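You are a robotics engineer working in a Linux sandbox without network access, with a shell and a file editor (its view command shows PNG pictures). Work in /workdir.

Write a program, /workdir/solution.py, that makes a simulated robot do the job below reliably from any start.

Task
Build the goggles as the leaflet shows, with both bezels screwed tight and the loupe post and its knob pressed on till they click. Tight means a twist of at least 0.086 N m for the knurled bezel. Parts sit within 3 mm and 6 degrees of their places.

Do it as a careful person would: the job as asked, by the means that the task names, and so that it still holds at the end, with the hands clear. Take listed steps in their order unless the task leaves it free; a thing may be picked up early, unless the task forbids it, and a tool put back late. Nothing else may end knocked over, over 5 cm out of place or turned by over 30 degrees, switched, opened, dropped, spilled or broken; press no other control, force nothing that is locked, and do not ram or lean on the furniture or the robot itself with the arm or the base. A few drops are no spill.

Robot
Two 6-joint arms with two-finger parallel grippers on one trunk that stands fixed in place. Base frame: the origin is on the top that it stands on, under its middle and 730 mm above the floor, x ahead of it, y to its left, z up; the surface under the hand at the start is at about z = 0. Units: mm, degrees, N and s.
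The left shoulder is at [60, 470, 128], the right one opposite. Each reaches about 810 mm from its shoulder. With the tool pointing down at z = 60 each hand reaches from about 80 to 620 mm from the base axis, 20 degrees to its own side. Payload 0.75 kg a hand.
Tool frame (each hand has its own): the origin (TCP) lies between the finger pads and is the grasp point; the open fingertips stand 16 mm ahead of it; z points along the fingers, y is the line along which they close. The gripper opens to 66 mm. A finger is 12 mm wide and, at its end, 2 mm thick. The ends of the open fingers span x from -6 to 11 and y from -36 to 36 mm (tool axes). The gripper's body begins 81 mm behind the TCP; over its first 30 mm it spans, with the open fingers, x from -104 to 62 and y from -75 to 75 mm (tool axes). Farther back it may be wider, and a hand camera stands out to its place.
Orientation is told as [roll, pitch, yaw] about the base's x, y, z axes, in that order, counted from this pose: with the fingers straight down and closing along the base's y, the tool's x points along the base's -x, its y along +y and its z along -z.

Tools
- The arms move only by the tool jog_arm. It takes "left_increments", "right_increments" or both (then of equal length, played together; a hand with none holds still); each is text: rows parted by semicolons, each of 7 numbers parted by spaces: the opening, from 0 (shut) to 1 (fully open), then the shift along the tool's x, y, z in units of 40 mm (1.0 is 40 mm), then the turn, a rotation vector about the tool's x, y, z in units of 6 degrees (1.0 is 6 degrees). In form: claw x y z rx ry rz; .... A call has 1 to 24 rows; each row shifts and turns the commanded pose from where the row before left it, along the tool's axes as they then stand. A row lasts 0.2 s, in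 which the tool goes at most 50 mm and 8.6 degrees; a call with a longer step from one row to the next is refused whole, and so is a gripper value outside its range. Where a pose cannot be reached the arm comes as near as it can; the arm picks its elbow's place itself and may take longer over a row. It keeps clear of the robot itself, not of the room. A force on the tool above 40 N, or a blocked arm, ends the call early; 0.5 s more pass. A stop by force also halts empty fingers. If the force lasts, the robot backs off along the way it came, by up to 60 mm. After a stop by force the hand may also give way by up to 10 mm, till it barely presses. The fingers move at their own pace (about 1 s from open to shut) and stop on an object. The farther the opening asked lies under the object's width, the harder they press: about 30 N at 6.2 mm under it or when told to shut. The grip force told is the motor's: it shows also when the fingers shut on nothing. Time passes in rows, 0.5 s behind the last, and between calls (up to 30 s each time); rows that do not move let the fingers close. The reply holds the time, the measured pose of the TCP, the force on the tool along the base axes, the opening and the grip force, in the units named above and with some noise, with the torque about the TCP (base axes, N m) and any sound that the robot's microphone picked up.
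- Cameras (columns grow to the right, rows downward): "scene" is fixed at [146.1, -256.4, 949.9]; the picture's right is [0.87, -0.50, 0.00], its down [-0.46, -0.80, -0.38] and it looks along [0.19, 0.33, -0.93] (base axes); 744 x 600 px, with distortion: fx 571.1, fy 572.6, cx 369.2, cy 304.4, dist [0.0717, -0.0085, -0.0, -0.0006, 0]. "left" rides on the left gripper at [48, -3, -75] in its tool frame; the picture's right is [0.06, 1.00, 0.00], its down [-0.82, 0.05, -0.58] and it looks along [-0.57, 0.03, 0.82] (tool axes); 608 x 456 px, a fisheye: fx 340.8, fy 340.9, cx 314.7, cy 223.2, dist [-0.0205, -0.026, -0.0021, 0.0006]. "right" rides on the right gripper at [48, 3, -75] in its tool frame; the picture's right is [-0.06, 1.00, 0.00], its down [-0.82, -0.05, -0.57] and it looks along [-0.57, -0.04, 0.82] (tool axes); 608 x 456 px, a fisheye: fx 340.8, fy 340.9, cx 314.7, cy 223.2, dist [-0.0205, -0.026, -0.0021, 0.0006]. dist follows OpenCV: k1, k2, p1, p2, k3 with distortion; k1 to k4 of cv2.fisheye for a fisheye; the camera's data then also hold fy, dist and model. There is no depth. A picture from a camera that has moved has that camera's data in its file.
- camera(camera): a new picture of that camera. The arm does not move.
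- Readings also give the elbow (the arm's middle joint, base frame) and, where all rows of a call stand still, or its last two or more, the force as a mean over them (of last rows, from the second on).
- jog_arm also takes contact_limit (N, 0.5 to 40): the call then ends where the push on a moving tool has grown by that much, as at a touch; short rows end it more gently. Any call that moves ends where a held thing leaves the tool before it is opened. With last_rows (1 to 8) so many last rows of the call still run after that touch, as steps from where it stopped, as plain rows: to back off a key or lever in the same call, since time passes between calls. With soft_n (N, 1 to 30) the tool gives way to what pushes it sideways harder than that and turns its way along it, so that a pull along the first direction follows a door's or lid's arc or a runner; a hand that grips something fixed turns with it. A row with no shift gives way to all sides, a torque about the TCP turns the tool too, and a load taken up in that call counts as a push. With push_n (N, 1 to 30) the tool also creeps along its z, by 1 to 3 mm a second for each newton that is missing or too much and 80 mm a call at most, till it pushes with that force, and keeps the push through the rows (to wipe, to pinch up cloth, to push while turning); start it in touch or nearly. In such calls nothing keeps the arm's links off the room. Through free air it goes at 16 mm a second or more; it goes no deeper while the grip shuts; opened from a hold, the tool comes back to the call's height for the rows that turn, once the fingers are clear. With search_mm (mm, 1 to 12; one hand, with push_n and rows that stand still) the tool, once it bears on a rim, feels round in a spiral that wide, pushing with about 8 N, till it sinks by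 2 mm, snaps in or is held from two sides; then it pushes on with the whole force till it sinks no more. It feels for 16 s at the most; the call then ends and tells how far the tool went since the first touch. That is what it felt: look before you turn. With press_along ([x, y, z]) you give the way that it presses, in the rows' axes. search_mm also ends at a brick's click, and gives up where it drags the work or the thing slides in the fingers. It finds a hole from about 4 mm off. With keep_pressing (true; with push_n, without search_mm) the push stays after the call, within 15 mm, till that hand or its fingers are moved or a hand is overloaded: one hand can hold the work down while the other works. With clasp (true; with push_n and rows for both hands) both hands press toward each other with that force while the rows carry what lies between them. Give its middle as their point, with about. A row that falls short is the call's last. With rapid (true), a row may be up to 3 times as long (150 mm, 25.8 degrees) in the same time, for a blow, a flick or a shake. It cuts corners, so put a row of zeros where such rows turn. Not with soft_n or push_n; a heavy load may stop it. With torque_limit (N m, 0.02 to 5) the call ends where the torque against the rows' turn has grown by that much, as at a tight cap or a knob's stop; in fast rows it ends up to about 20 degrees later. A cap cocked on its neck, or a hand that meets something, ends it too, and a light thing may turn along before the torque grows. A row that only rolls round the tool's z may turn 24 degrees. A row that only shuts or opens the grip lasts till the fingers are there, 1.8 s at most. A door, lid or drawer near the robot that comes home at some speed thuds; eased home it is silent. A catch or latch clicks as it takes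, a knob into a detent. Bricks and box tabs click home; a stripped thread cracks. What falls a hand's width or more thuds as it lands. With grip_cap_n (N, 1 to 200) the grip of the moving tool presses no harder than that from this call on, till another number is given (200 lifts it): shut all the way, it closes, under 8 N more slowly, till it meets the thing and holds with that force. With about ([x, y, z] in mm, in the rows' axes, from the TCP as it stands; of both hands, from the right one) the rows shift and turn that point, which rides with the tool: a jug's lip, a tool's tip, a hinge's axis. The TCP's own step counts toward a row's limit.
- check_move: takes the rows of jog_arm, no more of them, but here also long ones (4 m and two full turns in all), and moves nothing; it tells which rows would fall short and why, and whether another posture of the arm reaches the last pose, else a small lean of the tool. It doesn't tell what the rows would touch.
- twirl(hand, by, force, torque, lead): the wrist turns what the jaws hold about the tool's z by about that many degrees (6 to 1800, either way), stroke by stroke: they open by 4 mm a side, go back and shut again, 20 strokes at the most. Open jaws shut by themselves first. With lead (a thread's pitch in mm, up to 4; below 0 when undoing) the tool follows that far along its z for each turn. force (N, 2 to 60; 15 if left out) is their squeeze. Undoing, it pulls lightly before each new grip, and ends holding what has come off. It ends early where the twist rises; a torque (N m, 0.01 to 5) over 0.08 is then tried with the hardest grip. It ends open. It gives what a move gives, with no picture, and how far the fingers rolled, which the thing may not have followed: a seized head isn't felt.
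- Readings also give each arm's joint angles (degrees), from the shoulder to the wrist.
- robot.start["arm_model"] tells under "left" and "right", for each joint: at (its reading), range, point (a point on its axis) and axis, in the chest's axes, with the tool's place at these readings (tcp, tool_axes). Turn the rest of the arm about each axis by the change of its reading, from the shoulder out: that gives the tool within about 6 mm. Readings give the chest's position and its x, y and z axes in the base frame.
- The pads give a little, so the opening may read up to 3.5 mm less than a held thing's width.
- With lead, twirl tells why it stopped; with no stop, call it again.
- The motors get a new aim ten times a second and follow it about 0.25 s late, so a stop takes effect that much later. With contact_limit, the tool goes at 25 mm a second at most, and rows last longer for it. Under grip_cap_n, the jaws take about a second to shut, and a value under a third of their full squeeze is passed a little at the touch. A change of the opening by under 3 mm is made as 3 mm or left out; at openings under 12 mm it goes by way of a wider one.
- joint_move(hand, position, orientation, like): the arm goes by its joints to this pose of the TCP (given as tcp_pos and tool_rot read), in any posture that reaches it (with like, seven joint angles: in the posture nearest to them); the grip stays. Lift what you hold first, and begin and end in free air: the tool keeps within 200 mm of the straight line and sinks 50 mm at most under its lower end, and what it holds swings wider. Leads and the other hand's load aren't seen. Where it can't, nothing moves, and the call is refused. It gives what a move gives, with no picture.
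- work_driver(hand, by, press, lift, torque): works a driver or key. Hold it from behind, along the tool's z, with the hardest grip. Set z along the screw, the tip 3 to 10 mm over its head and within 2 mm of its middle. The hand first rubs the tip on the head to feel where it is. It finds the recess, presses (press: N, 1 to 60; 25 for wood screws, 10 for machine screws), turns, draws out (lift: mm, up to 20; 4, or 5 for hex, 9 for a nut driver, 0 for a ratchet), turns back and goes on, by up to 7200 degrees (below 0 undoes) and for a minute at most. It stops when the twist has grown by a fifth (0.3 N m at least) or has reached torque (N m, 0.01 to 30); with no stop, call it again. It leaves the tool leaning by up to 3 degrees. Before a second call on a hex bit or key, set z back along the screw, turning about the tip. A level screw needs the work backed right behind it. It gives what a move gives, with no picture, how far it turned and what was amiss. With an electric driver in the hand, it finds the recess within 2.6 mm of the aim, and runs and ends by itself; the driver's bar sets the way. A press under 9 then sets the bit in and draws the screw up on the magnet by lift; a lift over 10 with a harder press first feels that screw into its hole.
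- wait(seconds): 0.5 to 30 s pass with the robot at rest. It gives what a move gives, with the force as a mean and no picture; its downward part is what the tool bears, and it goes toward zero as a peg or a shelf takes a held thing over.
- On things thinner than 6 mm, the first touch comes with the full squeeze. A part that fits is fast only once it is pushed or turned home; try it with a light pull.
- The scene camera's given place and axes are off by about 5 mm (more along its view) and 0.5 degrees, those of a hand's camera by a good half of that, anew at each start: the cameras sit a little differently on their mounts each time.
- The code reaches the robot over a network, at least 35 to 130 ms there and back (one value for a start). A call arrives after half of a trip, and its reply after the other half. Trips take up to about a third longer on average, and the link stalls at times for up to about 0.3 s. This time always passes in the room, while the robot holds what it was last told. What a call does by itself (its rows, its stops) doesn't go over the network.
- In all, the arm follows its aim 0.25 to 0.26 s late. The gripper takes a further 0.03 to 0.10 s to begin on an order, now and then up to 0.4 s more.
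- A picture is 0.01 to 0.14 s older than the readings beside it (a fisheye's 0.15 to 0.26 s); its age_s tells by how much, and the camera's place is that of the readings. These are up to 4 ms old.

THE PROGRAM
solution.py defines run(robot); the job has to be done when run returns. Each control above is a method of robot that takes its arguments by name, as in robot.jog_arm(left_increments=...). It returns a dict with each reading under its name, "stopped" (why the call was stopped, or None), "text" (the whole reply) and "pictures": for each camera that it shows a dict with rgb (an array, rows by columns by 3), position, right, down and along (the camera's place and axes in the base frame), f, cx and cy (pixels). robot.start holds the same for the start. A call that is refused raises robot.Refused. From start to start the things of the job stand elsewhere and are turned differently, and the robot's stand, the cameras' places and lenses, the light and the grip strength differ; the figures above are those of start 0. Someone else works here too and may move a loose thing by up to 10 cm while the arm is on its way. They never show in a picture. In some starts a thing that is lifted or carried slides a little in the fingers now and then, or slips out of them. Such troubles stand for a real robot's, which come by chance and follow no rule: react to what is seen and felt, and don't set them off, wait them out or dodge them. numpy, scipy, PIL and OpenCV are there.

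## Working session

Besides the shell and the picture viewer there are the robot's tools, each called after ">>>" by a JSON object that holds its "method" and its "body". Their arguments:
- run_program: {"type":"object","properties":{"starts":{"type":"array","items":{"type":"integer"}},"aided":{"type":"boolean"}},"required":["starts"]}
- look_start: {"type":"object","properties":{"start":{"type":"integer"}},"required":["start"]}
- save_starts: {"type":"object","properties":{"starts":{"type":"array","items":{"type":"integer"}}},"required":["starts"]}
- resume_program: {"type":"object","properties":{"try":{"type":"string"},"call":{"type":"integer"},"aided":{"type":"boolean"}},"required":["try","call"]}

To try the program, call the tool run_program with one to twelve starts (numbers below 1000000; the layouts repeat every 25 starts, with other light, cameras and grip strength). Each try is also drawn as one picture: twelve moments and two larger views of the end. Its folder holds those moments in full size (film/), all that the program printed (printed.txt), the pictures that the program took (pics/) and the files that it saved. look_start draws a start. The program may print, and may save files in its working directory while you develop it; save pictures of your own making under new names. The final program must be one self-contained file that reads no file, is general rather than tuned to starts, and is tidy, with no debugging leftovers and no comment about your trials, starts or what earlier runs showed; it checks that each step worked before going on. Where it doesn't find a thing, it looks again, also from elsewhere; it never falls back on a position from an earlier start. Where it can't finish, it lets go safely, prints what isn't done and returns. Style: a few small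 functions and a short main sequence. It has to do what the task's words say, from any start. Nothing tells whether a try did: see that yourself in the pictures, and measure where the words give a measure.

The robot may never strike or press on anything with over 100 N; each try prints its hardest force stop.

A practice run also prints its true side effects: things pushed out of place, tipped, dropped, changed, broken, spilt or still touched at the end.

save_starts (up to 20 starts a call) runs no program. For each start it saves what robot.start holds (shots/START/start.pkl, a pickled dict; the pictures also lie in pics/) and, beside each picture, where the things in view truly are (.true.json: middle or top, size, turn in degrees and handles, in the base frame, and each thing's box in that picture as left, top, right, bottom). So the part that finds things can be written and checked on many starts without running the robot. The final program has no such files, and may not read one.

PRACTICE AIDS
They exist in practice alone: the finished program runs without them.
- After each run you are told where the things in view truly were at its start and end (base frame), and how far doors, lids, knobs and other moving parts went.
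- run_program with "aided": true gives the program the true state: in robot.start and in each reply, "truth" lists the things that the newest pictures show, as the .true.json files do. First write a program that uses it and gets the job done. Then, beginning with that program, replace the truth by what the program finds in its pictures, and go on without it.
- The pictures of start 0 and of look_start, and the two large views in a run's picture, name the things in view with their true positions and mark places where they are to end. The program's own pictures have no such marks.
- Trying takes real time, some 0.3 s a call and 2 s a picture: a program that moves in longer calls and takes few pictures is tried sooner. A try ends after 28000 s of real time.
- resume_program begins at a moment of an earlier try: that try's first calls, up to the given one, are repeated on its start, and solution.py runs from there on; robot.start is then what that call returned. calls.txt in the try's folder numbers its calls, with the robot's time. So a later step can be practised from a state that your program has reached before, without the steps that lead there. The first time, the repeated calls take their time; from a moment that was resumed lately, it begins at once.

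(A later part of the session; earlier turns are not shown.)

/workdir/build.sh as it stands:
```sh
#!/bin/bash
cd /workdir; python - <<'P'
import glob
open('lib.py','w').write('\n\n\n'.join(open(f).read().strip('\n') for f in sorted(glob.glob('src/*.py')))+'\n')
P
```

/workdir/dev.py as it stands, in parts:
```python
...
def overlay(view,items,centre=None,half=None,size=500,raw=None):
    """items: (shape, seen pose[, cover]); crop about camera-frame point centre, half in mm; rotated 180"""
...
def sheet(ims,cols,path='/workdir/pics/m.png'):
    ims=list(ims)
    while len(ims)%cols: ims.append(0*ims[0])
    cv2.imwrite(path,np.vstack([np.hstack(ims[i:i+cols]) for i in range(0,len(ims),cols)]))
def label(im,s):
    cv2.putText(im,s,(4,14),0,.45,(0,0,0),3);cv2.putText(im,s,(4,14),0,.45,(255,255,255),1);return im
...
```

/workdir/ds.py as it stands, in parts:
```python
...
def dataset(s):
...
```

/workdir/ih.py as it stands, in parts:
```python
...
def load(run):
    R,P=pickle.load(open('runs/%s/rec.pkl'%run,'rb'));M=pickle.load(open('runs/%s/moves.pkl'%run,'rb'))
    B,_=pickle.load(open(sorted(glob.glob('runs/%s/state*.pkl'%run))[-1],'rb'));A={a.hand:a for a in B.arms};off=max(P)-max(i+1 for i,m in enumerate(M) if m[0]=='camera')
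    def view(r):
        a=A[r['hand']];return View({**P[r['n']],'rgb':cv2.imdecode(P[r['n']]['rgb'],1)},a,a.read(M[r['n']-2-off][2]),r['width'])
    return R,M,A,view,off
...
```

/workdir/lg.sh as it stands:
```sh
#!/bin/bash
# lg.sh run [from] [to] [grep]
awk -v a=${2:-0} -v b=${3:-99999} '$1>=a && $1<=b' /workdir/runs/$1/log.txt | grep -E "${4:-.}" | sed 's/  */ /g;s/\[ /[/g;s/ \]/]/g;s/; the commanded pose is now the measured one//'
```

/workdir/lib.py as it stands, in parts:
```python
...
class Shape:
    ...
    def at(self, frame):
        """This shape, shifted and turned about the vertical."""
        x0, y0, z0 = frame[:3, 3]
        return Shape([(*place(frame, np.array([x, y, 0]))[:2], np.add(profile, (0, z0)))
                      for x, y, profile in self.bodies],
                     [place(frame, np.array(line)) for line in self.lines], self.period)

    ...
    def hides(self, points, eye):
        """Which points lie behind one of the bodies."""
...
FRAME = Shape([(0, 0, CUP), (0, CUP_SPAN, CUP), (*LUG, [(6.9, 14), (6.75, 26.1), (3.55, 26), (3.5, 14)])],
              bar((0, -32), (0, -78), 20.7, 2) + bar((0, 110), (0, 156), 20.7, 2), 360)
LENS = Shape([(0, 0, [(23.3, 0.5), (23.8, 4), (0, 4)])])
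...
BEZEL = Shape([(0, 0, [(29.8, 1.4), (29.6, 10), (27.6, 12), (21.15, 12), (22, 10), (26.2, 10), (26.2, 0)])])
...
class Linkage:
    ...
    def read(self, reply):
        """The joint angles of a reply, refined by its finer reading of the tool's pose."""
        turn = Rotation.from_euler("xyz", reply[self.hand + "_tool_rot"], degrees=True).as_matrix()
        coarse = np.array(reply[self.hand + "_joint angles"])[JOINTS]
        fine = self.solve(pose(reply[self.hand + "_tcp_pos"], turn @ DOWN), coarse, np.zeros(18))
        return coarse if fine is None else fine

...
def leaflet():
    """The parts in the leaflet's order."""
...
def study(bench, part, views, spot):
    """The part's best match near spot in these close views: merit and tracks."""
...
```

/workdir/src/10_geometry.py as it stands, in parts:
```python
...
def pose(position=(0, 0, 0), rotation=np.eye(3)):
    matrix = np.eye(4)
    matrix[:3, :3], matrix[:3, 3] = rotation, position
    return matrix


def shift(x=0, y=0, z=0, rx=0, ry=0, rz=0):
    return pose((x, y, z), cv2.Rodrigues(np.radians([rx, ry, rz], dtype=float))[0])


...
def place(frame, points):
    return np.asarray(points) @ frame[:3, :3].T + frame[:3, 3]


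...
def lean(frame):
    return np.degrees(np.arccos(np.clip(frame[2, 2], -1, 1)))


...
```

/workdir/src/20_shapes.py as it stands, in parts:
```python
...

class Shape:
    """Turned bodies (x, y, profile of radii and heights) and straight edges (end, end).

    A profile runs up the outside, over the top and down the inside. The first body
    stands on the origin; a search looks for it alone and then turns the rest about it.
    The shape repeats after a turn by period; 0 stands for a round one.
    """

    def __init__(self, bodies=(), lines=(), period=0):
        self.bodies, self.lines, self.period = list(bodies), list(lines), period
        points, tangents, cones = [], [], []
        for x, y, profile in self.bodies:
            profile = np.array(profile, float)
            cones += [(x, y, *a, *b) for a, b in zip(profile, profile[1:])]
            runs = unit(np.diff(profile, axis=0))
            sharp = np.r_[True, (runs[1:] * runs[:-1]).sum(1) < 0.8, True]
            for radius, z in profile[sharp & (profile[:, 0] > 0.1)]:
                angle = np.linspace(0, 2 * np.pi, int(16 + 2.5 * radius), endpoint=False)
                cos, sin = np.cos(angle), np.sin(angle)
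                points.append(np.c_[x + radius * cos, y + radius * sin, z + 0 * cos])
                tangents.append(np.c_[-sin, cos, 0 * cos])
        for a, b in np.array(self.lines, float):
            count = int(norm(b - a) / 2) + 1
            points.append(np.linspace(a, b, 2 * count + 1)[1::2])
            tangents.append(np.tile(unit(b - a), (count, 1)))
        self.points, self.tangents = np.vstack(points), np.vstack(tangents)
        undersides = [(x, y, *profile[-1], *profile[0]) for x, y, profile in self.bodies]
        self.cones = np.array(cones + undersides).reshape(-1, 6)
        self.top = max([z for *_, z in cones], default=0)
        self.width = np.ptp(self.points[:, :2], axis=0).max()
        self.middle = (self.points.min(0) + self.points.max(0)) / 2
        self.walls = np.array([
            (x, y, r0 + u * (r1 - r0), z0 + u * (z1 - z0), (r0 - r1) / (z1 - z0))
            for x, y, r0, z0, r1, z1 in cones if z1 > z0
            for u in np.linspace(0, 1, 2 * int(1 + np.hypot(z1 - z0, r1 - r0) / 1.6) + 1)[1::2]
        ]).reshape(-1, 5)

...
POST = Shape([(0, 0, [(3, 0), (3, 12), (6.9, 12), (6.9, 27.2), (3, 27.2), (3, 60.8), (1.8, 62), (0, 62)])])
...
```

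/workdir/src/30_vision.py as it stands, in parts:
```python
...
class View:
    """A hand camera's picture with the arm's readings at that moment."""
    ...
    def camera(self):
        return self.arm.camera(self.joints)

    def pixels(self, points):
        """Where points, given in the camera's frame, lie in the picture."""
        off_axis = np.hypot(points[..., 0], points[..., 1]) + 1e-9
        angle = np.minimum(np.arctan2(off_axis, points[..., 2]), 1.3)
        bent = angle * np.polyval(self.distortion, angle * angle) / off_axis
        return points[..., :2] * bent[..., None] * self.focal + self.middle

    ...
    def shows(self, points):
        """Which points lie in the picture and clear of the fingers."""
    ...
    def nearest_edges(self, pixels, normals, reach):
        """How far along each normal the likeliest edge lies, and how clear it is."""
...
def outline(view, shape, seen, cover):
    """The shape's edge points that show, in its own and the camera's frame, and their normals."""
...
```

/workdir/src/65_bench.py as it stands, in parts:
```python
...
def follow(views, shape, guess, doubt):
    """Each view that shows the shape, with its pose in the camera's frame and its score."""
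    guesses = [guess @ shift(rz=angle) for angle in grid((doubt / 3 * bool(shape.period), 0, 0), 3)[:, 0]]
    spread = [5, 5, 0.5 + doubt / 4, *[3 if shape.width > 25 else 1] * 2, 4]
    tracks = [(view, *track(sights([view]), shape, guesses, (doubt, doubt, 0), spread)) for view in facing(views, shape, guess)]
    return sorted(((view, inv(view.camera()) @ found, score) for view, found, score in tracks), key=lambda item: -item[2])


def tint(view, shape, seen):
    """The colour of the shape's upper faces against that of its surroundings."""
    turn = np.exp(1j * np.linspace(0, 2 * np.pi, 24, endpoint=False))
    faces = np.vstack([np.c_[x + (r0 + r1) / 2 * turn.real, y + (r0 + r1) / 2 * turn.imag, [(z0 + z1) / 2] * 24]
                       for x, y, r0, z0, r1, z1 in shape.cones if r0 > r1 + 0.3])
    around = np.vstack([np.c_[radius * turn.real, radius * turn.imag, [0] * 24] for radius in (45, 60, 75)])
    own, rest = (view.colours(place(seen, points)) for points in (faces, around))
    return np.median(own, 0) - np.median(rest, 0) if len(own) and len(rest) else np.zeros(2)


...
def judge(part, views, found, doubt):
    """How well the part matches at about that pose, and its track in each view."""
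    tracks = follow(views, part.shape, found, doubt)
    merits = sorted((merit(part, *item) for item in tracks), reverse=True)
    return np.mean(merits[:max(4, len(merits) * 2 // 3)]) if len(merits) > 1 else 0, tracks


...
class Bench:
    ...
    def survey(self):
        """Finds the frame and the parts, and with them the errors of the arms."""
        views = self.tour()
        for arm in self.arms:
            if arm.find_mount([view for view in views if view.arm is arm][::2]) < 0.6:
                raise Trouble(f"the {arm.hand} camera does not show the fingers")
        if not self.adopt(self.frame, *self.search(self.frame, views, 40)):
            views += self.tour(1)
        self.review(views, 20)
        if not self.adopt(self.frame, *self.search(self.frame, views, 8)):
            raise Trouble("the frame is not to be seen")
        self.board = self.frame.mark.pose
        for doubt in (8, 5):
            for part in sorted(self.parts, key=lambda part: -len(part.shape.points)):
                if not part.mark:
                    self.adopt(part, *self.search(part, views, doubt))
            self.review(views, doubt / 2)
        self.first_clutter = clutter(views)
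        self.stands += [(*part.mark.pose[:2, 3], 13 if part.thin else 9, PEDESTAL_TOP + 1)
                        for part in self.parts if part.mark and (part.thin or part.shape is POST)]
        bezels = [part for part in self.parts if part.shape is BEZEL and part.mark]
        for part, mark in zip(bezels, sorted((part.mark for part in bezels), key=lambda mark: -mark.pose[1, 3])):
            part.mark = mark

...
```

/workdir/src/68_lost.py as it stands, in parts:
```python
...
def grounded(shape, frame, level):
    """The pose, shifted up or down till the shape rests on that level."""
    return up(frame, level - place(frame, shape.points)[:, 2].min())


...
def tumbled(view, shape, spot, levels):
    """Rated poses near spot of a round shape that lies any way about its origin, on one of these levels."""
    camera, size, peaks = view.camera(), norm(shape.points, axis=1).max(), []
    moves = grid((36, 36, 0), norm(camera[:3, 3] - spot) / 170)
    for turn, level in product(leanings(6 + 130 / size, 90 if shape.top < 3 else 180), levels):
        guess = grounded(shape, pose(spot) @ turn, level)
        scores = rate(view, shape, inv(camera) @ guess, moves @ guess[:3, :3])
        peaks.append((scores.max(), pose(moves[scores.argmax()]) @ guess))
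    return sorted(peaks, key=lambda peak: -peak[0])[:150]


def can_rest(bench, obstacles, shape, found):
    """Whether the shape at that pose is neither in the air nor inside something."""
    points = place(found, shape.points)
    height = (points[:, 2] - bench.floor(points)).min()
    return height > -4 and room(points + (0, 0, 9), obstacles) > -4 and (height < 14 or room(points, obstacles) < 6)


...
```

View /workdir/pics/m.png

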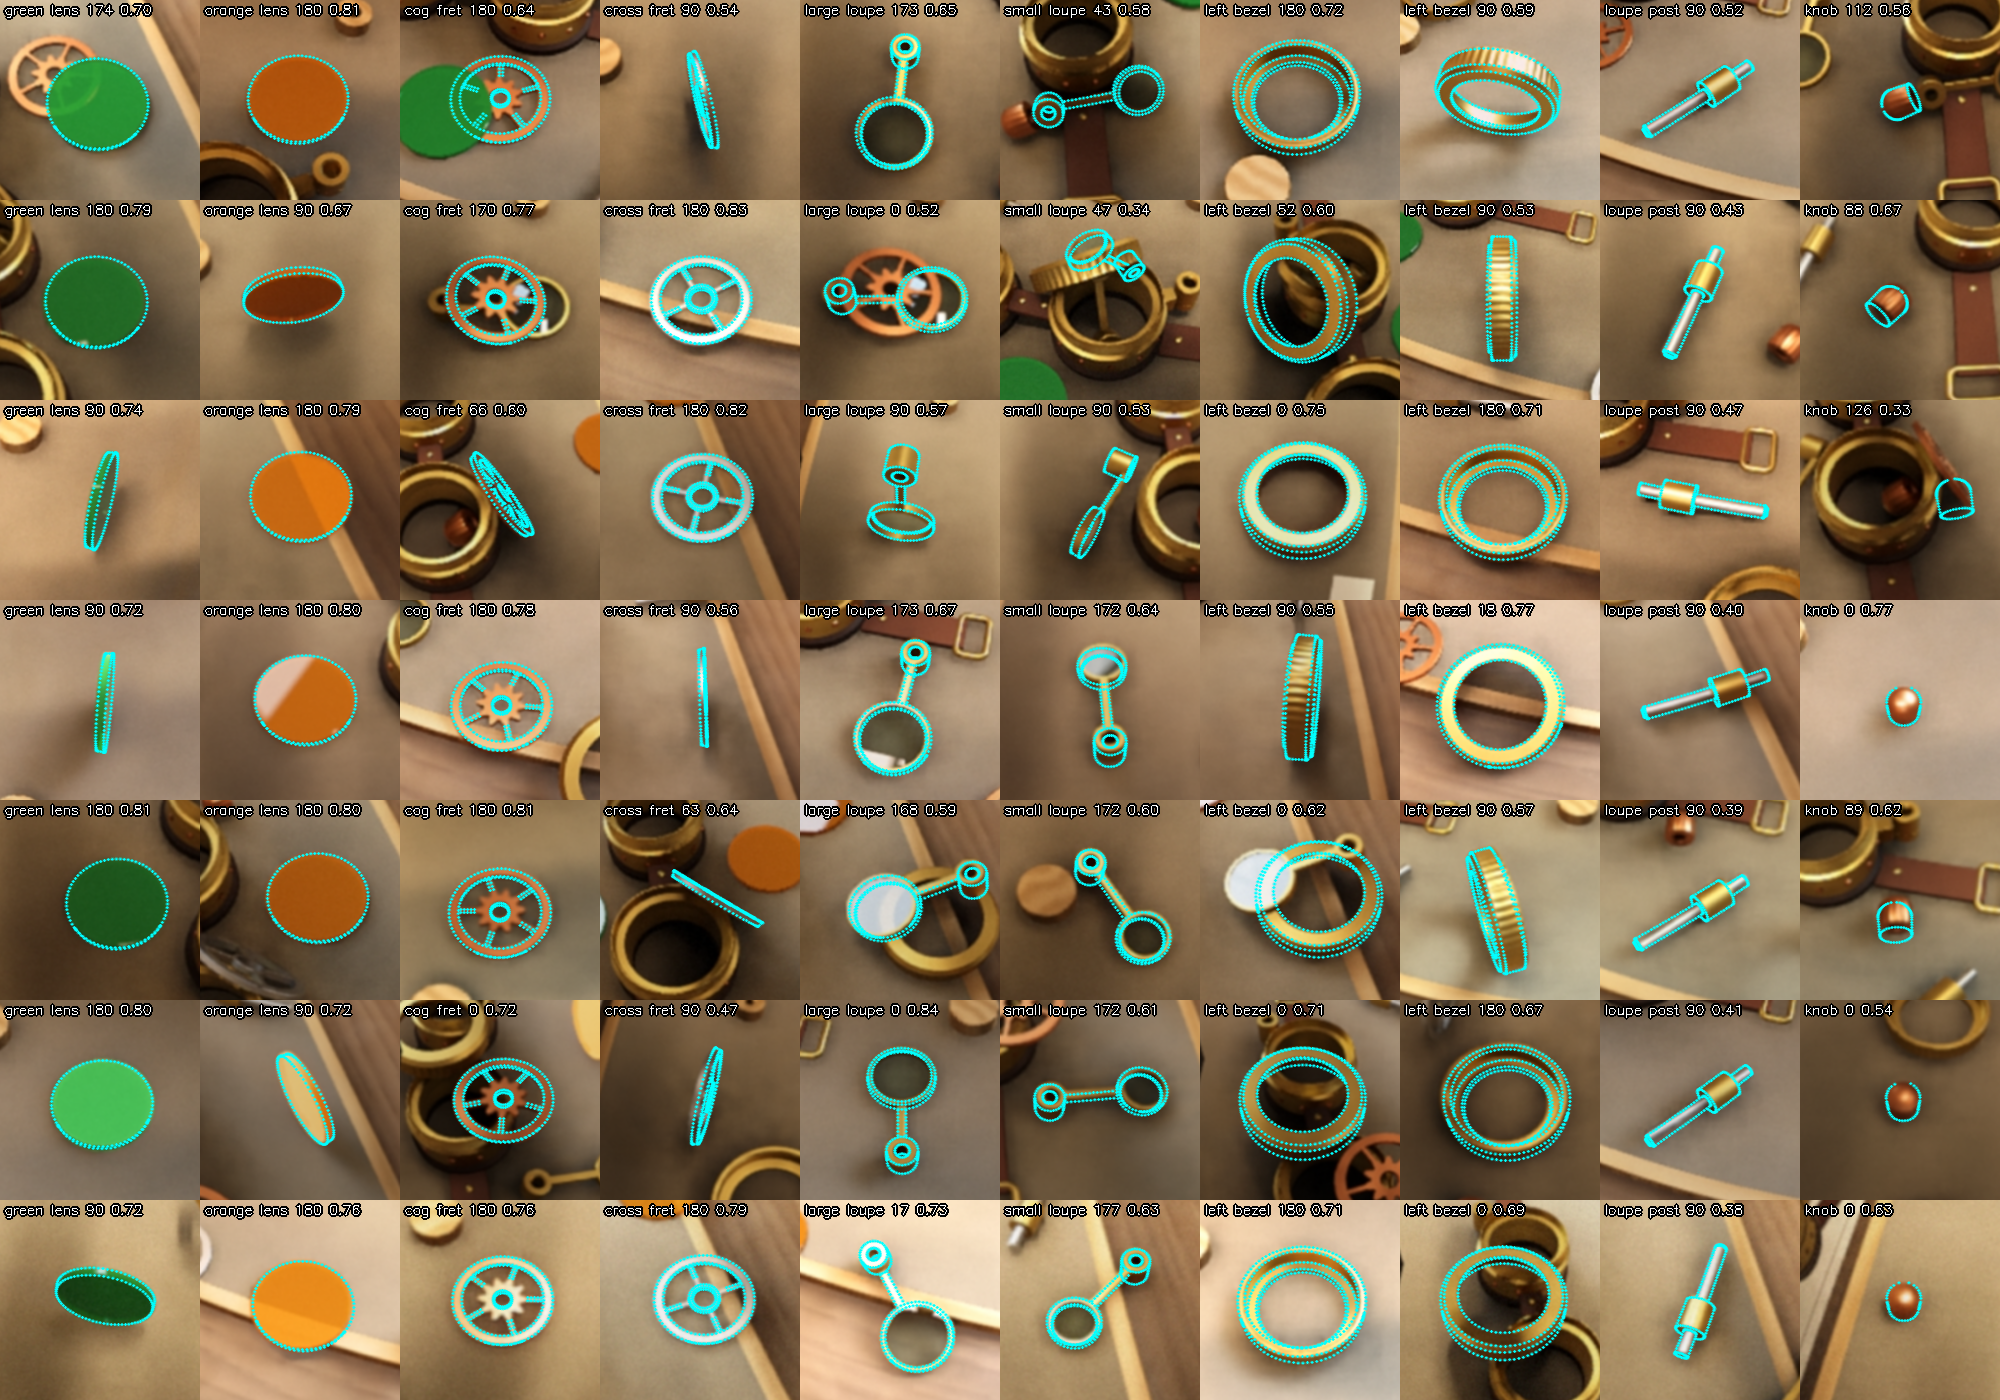

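```bash
cd /workdir; export OMP_NUM_THREADS=1 OPENBLAS_NUM_THREADS=1; python - <<'P'
def sub(f,a,b,n=1):
    s=open('src/'+f).read(); assert s.count(a)==n,(f,a,s.count(a)); open('src/'+f,'w').write(s.replace(a,b))
sub('20_shapes.py','''        self.middle = (self.points.min(0) + self.points.max(0)) / 2
''','''        self.hull = np.vstack([self.points] + [circle(x, y, radius, z) for x, y, radius, z, *_ in self.cones])
        self.middle = (self.hull.min(0) + self.hull.max(0)) / 2
''')
sub('20_shapes.py','''class Shape:''','''def circle(x, y, radius, z, count=24):
    angle = np.linspace(0, 2 * np.pi, count, endpoint=False)
    return np.c_[x + radius * np.cos(angle), y + radius * np.sin(angle), np.full(count, z)]


class Shape:''')
sub('20_shapes.py','''                angle = np.linspace(0, 2 * np.pi, int(16 + 2.5 * radius), endpoint=False)
                cos, sin = np.cos(angle), np.sin(angle)
                points.append(np.c_[x + radius * cos, y + radius * sin, z + 0 * cos])
                tangents.append(np.c_[-sin, cos, 0 * cos])
''','''                points.append(circle(x, y, radius, z, int(16 + 2.5 * radius)))
                tangents.append(np.cross((0, 0, 1), points[-1] - (x, y, z)) / radius)
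''')
sub('65_bench.py','''    turn = np.exp(1j * np.linspace(0, 2 * np.pi, 24, endpoint=False))
    faces = np.vstack([np.c_[x + (r0 + r1) / 2 * turn.real, y + (r0 + r1) / 2 * turn.imag, [(z0 + z1) / 2] * 24]
                       for x, y, r0, z0, r1, z1 in shape.cones if r0 > r1 + 0.3])
    around = np.vstack([np.c_[radius * turn.real, radius * turn.imag, [0] * 24] for radius in (45, 60, 75)])
''','''    faces = np.vstack([circle(x, y, (r0 + r1) / 2, (z0 + z1) / 2) for x, y, r0, z0, r1, z1 in shape.cones if r0 > r1 + 0.3])
    around = np.vstack([circle(0, 0, radius, 0) for radius in (45, 60, 75)])
''')
sub('68_lost.py','place(frame, shape.points)','place(frame, shape.hull)')
sub('68_lost.py','place(found, shape.points)','place(found, shape.hull)')
sub('68_lost.py','norm(shape.points, axis=1)','norm(shape.hull, axis=1)')
sub('75_handle.py','part.shape.points','part.shape.hull',3)
P
./build.sh; cat > t13.py <<'P'
from ds import *
ims=[]
for s in range(1001,1008):
    B,views,S,items=dataset(s);FF=pickle.load(open('state/found%d.pkl'%s,'rb'))
    for (p,t,ns),F in zip(items,FF):
        if p.shape is POST and s in (1001,1004,1005,1007):
            V=views(ns);w,tr=judge(p,V,F,2)
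            for v,sn,sc in tr[::3]:
                c=place(sn,p.shape.middle);ims+=[label(overlay(v,[(p.shape,sn)],c,38,400),'%.2f'%sc),overlay(v,[],c,38,400)]
sheet(ims,4)
P
python t13.py
```

```text
(no output)
```

View /workdir/pics/m.png

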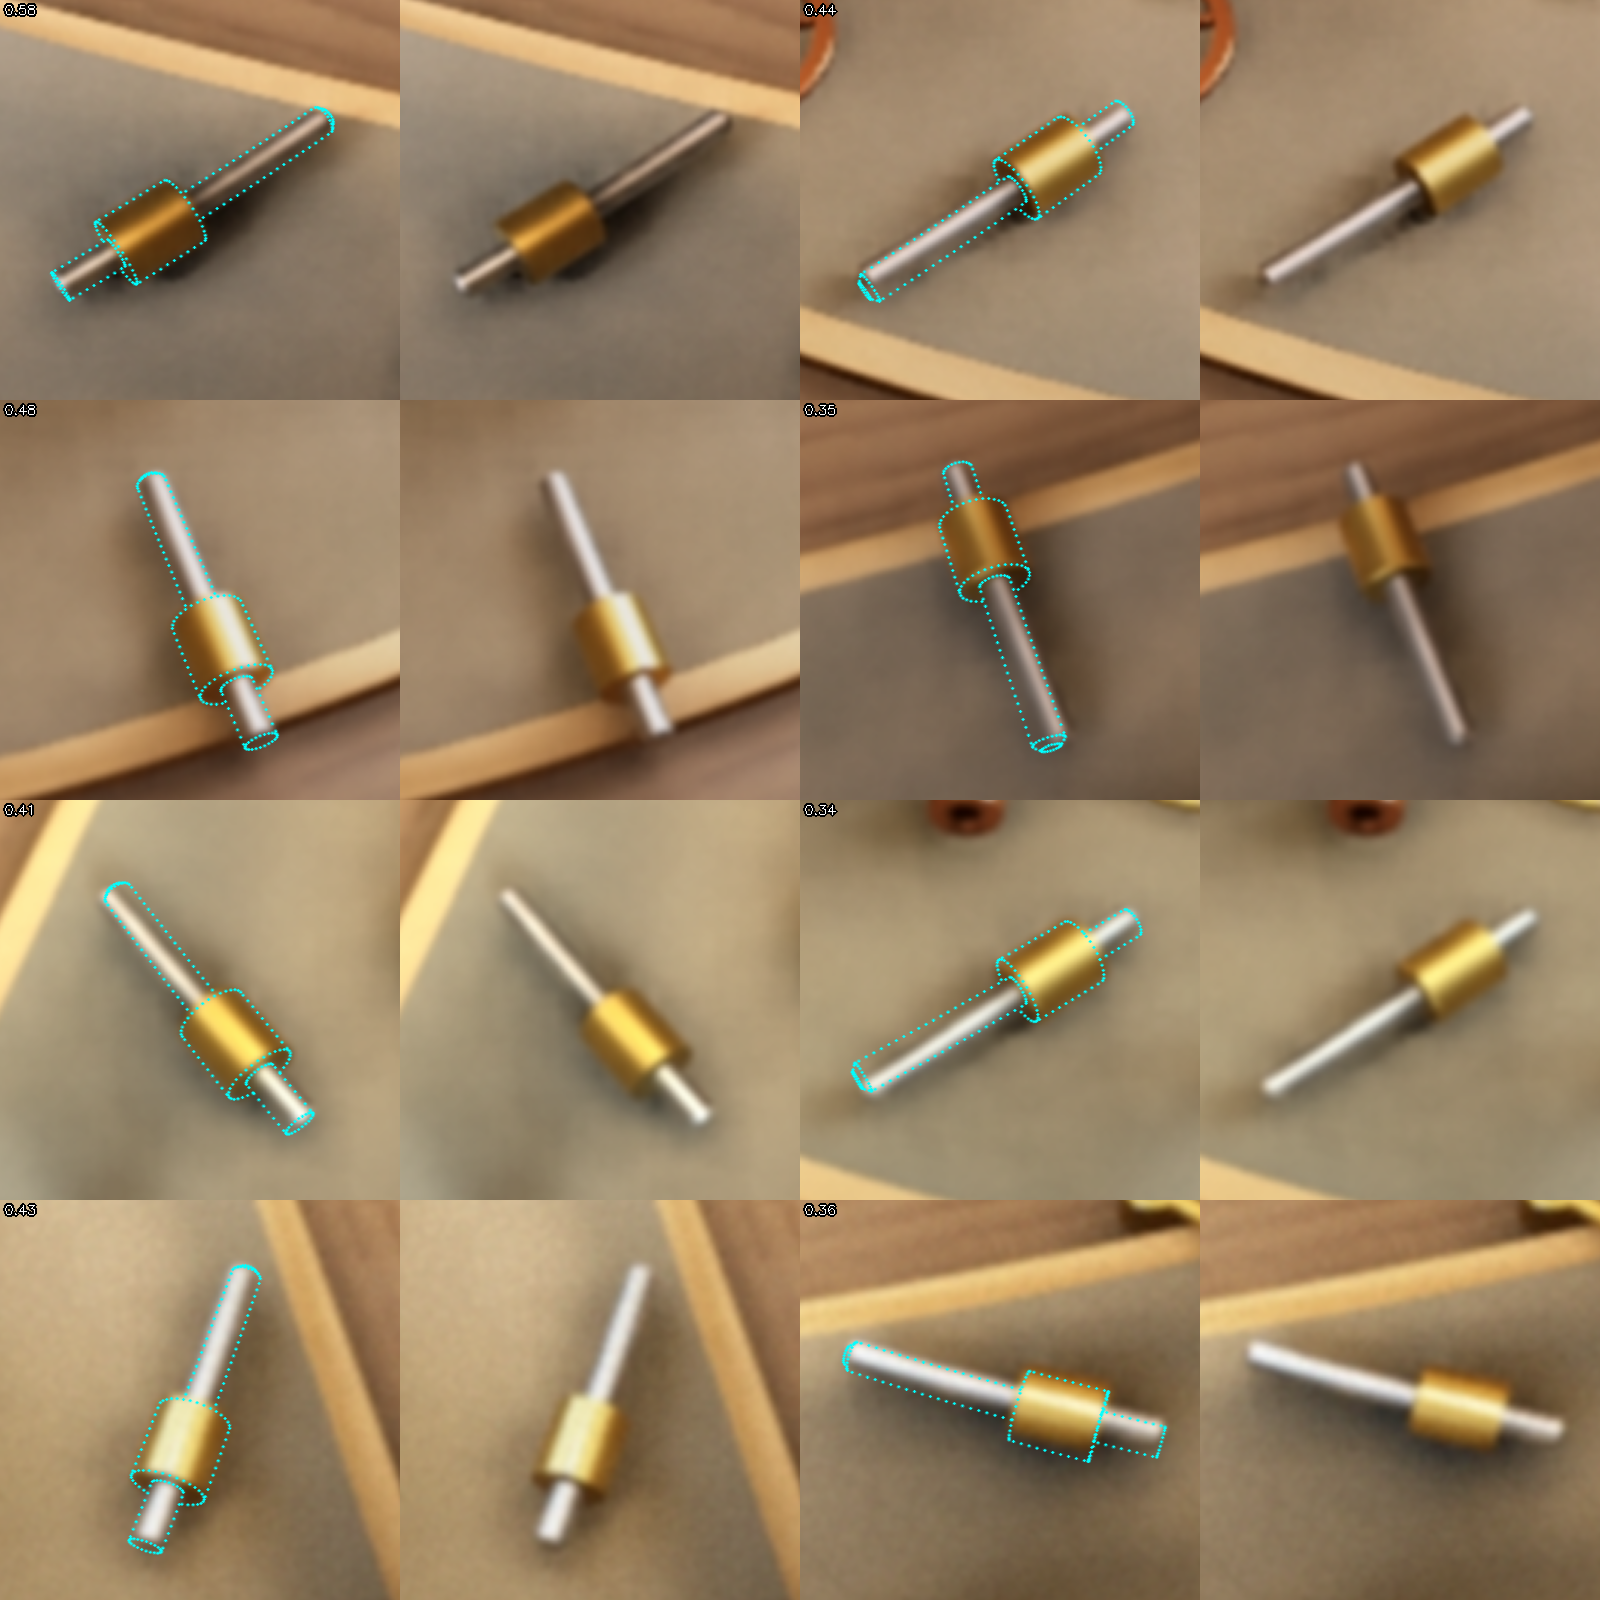

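```bash
cd /workdir; export OMP_NUM_THREADS=1 OPENBLAS_NUM_THREADS=1; for s in 1 2 3 4 5 6 7; do sed -n '/## loupe post/,/## [a-km-z]/p' runs/036_start100$s/log.txt | grep -E "inhand|##.*post|see" | head -6| sed 's/  */ /g' | awk '{printf "%s %s %s %s | ",$2,$3,$4,$5}'; echo; done; cat > t13.py <<'P'
from ds import *
import copy
D=[]
for s in range(1001,1008):
    B,views,S,items=dataset(s);FF=pickle.load(open('state/found%d.pkl'%s,'rb'))
    for (p,t,ns),F in zip(items,FF):
        if p.shape is POST: D.append((p,views(ns),F))
for r,R,z0,z1 in [(3,6.9,0,62),(2.5,6.9,0,62),(2.2,6.9,0,62),(1.9,6.9,0,62),(1.6,6.9,0,62),(1.9,6.6,0,62),(1.9,6.6,.5,61.5),(1.9,6.3,.5,61.5)]:
    sh=Shape([(0,0,[(r,z0),(r,12),(R,12),(R,27.2),(r,27.2),(r,z1),(0,z1)])]);o=[]
    for p,V,F in D:
        q=copy.copy(p);q.shape=sh;o.append(judge(q,V,F,2)[0])
    print(r,R,z0,np.array(o),np.mean(o).round(2))
P
python t13.py
```

```text
## loupe post side | see loupe post 0.73 | see loupe post 0.68 | inhand 0.66 w 4.9 | inhand 0.62 w 4.9 | 
## loupe post side | see loupe post 0.68 | see loupe post 0.61 | inhand 0.6 w 4.4 | inhand 0.46 w 4.4 | see large loupe 0.78 | 
## loupe post frame | see loupe post 0.66 | see loupe post 0.64 | inhand 0.71 w 4.6 | 
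## loupe post drop | see loupe post 0.71 | see loupe post 0.63 | inhand 0.6 w 4.3 | see large loupe 0.67 | see large loupe 0.66 | 
## loupe post side | see loupe post 0.62 | see loupe post 0.6 | inhand 0.61 w 4.7 | inhand 0.47 w 4.7 | 
## loupe post side | see loupe post 0.67 | see loupe post 0.67 | inhand 0.66 w 4.8 | inhand 0.67 w 4.8 | 
## loupe post side | see loupe post 0.67 | see loupe post 0.61 | inhand 0.55 w 4.2 | inhand 0.5 w 4.2 | 
3 6.9 0 [0.48 0.42 0.46 0.41 0.38 0.4  0.37] 0.42
2.5 6.9 0 [0.47 0.48 0.54 0.44 0.43 0.44 0.42] 0.46
2.2 6.9 0 [0.5  0.52 0.55 0.45 0.46 0.5  0.5 ] 0.5
1.9 6.9 0 [0.49 0.53 0.52 0.5  0.49 0.48 0.55] 0.51
1.6 6.9 0 [0.52 0.55 0.56 0.57 0.55 0.55 0.56] 0.55
1.9 6.6 0 [0.46 0.51 0.53 0.48 0.47 0.46 0.55] 0.49
1.9 6.6 0.5 [0.46 0.52 0.54 0.48 0.48 0.46 0.55] 0.5
1.9 6.3 0.5 [0.44 0.51 0.52 0.45 0.45 0.45 0.54] 0.48
```

```bash
cd /workdir; export OMP_NUM_THREADS=1 OPENBLAS_NUM_THREADS=1; python - <<'P'
def sub(f,a,b,n=1):
    s=open('src/'+f).read(); assert s.count(a)==n,(f,a,s.count(a)); open('src/'+f,'w').write(s.replace(a,b))
sub('65_bench.py','''    return sorted(((view, inv(view.camera()) @ found, score) for view, found, score in tracks), key=lambda item: -item[2])
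''','''    gain = 1.35 if shape is POST and lean(guess) > 45 else 1        # lying, its bright pin shows little but a glint
    return sorted(((view, inv(view.camera()) @ found, gain * score) for view, found, score in tracks), key=lambda item: -item[2])
''')
P
./build.sh; cat > t14.py <<'P'
from dev import *
import matplotlib; matplotlib.use('agg')
P
cat > t14.py <<'P'
from dev import *
class A: pass
out={}
for run in sorted(glob.glob('runs/03[56]_start??')):
    R,P=pickle.load(open(run+'/rec.pkl','rb'))
    for r in R:
        if r['kind']=='sits' and 'lens' in r['name']:
            a=A();a.mount=r['mount'];v=View({**P[r['n']],'rgb':cv2.imdecode(P[r['n']]['rgb'],1)},a,None,r['width'])
            out.setdefault(r['name'],[]).append(tint(v,LENS,r['seen']))
        if r['kind']=='see' and r['name']=='frame' and r['sits']['green lens'] is not None and r['sits']['orange lens'] is None and r['width']>60:
            a=A();a.mount=r['mount'];v=View({**P[r['n']],'rgb':cv2.imdecode(P[r['n']]['rgb'],1)},a,None,r['width'])
            t=tint(v,LENS,r['seen']@shift(z=30.3))
            if t.any(): out.setdefault('empty',[]).append(t)
from ds import dataset
for s in (1001,1004,1005):
    B,views,S,items=dataset(s)
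    for p,t,ns in items:
        if abs(t['centre'][0]-325)<75 and abs(t['centre'][1]-50)<60:
            for v in views(ns)[::2]:
                for y in (0,78): out.setdefault('empty2',[]).append(tint(v,LENS,inv(v.camera())@B.frame.mark.pose@shift(0,y,30.3)))
for k,t in out.items(): print(k,len(t),' '.join('%.1f,%.1f'%tuple(x) for x in t))
P
python t14.py
```

```text
empty 17 0.0,0.1 0.1,-0.0 0.1,0.0 0.0,0.0 0.0,-0.0 0.0,0.0 0.1,-0.0 0.2,-0.1 0.0,0.1 0.0,0.0 0.0,0.0 -0.0,0.1 0.1,-0.0 0.0,0.0 0.0,0.0 0.0,0.0 0.1,-0.1
green lens 34 -1.3,-0.7 -1.3,-0.7 -1.3,-0.7 -1.3,-0.7 -1.3,-0.6 -1.3,-0.6 -1.3,-0.7 -1.3,-0.7 -1.2,-0.7 -1.2,-0.7 -1.3,-0.7 -1.3,-0.7 -1.3,-0.7 -1.3,-0.7 -1.3,-0.7 -1.3,-0.7 -1.2,-0.6 -1.3,-0.6 -1.2,-0.6 -1.2,-0.7 -1.0,-0.4 -1.1,-0.4 -1.2,-0.7 -1.3,-0.7 -1.3,-0.7 -1.3,-0.7 -1.2,-0.7 -1.3,-0.7 -1.3,-0.7 -1.3,-0.7 -1.3,-0.7 -1.3,-0.7 -1.2,-0.6 -1.2,-0.6
orange lens 36 0.3,-1.3 0.4,-1.3 0.4,-1.3 0.4,-1.3 0.1,-0.8 0.1,-0.8 0.2,-0.9 0.2,-0.9 0.2,-1.0 0.3,-1.2 0.4,-1.3 0.4,-1.3 0.4,-1.3 0.3,-1.0 0.3,-1.0 0.4,-1.3 0.2,-1.2 0.3,-1.2 0.4,-1.3 0.4,-1.3 0.2,-0.8 0.2,-0.8 -0.1,-0.0 -0.1,-0.0 0.2,-1.0 0.2,-1.0 0.4,-1.3 0.4,-1.3 0.2,-0.9 0.2,-0.9 0.4,-1.2 0.4,-1.3 0.3,-1.3 0.4,-1.3 0.2,-0.9 0.2,-1.0
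empty2 24 0.0,0.0 0.1,-0.2 0.2,-0.6 0.2,-0.5 0.3,-0.4 0.2,-0.3 0.1,-0.2 0.0,0.0 0.0,0.0 0.2,-0.6 0.3,-0.5 0.0,0.0 0.2,-0.5 0.2,-0.4 0.1,0.0 0.0,0.1 0.0,0.1 0.1,-0.1 0.2,-0.5 0.2,-0.5 0.1,-0.0 0.0,-0.0 0.2,-0.5 0.2,-0.5
```

```bash
cd /workdir; export OMP_NUM_THREADS=1 OPENBLAS_NUM_THREADS=1; cat > t15.py <<'P'
from ds import *
import copy
def tell(B,q,V,c,tag):
    w,tr=study(B,q,V,c);F=tr[0][0].camera()@tr[0][1] if tr else np.eye(4)
    print(tag,q.name,'%.2f'%w,np.rint(place(inv(B.frame.mark.pose)@F,q.shape.middle)).astype(int).tolist(),int(lean(F)),np.median([tint(v,q.shape,sn) for v,sn,_ in tr],0) if tr else '',flush=True)
for s in map(int,sys.argv[1:]):
    B,views,S,items=dataset(s);FF=pickle.load(open('state/found%d.pkl'%s,'rb'));F0=B.frame.mark.pose
    cup=place(F0,(0,0,36)) if s!=1004 else place(F0,(0,78,36))
    k=min(range(len(items)),key=lambda i:norm(np.array(items[i][1]['centre'])[:2]-cup[:2]));V=views(items[k][2])
    for q in [B.parts[i] for i in (0,1,2,3,5,6,7,8,9)]:
        if min(norm(np.array(t['centre'])[:2]-cup[:2]) for p,t,_ in items if p.shape is q.shape and (p.name==q.name or p.shape is BEZEL))>85: tell(B,q,V,cup,s)
P
(python t15.py 1004 1003 > p1.out 2>&1 &  python t15.py 1005 1007 > p2.out 2>&1; wait); cat p1.out p2.out; grep -l "INSPECT orange" runs/03[56]_start??/log.txt >/dev/null; ./lg.sh 035_start30 0 400 "orange|LOST|LOCATE|found|TROUBLE" | cut -c1-150 | head
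```

```text
1004 green lens 0.55 [2, 81, 40] 2 [ 0.21 -0.46]
1004 cog fret 0.37 [3, 81, 34] 12 [ 0.14 -0.58]
1004 cross fret 0.32 [1, 80, 34] 3 [ 0.1  -0.41]
1004 right bezel 0.46 [-2, 75, 28] 176 [ 0.13 -0.51]
1004 loupe post 0.29 [-27, 53, 12] 75 [ 0.04 -0.12]
1004 large loupe 0.28 [1, 77, 58] 39 [ 0.05 -0.11]
1004 small loupe 0.31 [-8, 93, 39] 121 [ 0.11 -0.6 ]
1004 knob 0.33 [13, 69, 38] 56 [ 0.19 -0.36]
1003 green lens 0.50 [0, 1, 36] 3 [ 0.25 -0.48]
1003 orange lens 0.60 [0, 1, 36] 3 [ 0.25 -0.48]
1003 cross fret 0.29 [0, 2, 33] 4 [ 0.07 -0.34]
1003 right bezel 0.59 [-3, -2, 25] 8 [ 0.09 -0.42]
1003 large loupe 0.32 [-10, -37, -14] 94 [ 0.1 -0.3]
1005 cog fret 0.37 [1, 0, 31] 6 [ 0.12 -0.49]
1005 right bezel 0.46 [0, 1, 26] 5 [ 0.11 -0.44]
1005 loupe post 0.43 [-4, 38, 50] 51 [ 0.07 -0.19]
1005 large loupe 0.40 [0, 25, 35] 44 [ 0.16 -0.47]
1005 small loupe 0.33 [-5, 32, 34] 51 [ 0.05 -0.28]
1007 green lens 0.49 [0, 0, 32] 1 [ 0.21 -0.15]
1007 orange lens 0.54 [0, -1, 32] 1 [ 0.22 -0.22]
1007 cog fret 0.36 [0, -1, 32] 6 [ 0.02 -0.35]
1007 cross fret 0.32 [0, -1, 31] 6 [ 0.06 -0.23]
1007 loupe post 0.34 [12, -27, 36] 149 [ 0.14 -0.16]
1007 large loupe 0.34 [8, -19, 28] 137 [ 0.17 -0.41]
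1007 small loupe 0.34 [-12, -24, -12] 93 [ 0.2  -0.27]
1007 knob 0.37 [-15, -34, 37] 43 [ 0.13 -0.  ]
50 survey frame [323 13 9] green l [349 -163 19] orange [411 223 19] cog fre [414 -107 19] cross f [346 268 19] left be [189 250 7] right b [182 -124 
88 == 1 orange lens t=577
88 plan orange lens ('left', 'tilt 0', 'yaws -37 -60') 3s
88 plan orange lens ('left', 'tilt 0', 'yaws -37 -60') 3s
95 see orange lens 0.87 moved [0.26 0.07 0.16 -0.02 -0.02 -0.3] own [-0.06 0.11 0.23 -0.4 -0.47]
98 see orange lens 0.87 moved [0.12 -0.14 0.03 -0.03 -0.04 -0.57] own [-0.04 0.06 -0.02 -0.5 -0.62]
110 TROUBLE lib.Trouble: stopped in row 9 (left hand): the held thing left the tool
116 LOCATE orange lens
183 TROUBLE lib.Trouble: the right arm cannot get near there
189 LOCATE orange lens
```

```bash
cd /workdir; export OMP_NUM_THREADS=1 OPENBLAS_NUM_THREADS=1; cat > t14.py <<'P'
from dev import *
class A: pass
def betrayed(view, shape, seen, known, known_seen,reach=1):
    _, spots, normals = outline(view, known, known_seen, None)
    hidden = shape.hides(place(inv(seen), spots), inv(seen)[:3, 3])
    if hidden.sum()<3: return 0
    weights = view.nearest_edges(view.pixels(spots[hidden]), normals[hidden], reach)[1]
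    return weights.sum() / (len(weights) + 30)
out={};L={p.name:p for p in leaflet()}
for run in sorted(glob.glob('runs/03[56]_start??'))[::2]:
    R,P=pickle.load(open(run+'/rec.pkl','rb'));FR={r['n']:r for r in R if r['kind']=='see' and r['name']=='frame'}
    for r in R:
        if r['kind']=='sits' and r['n'] in FR and L[r['name']].shape.width>40 and not L[r['name']].loupe:
            a=A();a.mount=r['mount'];v=View({**P[r['n']],'rgb':cv2.imdecode(P[r['n']]['rgb'],1)},a,None,r['width']);F=FR[r['n']]['seen'];p=L[r['name']]
            built=sum((L[k].shape.at(T) for k,T in r['sits'].items() if T is not None and k!=p.name),FRAME)
            out.setdefault(p.name,[]).append(betrayed(v,p.shape,r['seen'],built,F))
            if p.name in('green lens','left bezel'):
                q=L['orange lens' if p.thin else 'right bezel'];built=built+p.shape.at(p.seat)
                if v.shows(place(F@q.seat,q.shape.points)).mean()>.6: out.setdefault('no '+q.name,[]).append(betrayed(v,q.shape,F@q.seat,built,F))
from ds import dataset
for s in (1003,1004,1005,1007):
    B,views,S,items=dataset(s);F0=B.frame.mark.pose;y=78*(s==1004);cup=place(F0,(0,y,36))
    k=min(range(len(items)),key=lambda i:norm(np.array(items[i][1]['centre'])[:2]-cup[:2]))
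    for v in views(items[k][2]):
        F=inv(v.camera())@F0
        for sh,z,n in((LENS,34,'lens'),(LENS,30,'lens'),(BEZEL,19.5,'bezel')): out.setdefault('study '+n,[]).append(betrayed(v,sh,F@shift(0,y,z),FRAME,F))
for k,t in out.items(): print(k,len(t),np.percentile(t,[0,10,50,90,100]))
P
python t14.py
```

```text
green lens 18 [0.16 0.2  0.27 0.36 0.41]
orange lens 22 [0.18 0.2  0.23 0.31 0.34]
cog fret 30 [0.09 0.11 0.19 0.27 0.4 ]
cross fret 26 [0.15 0.17 0.22 0.28 0.53]
left bezel 36 [0.12 0.14 0.17 0.2  0.23]
no right bezel 24 [0.6  0.6  0.65 0.71 0.74]
right bezel 36 [0.1  0.13 0.16 0.2  0.25]
no orange lens 3 [0.59 0.6  0.62 0.7  0.73]
study lens 32 [0.35 0.42 0.64 0.74 0.76]
study bezel 16 [0.38 0.42 0.57 0.68 0.69]
```

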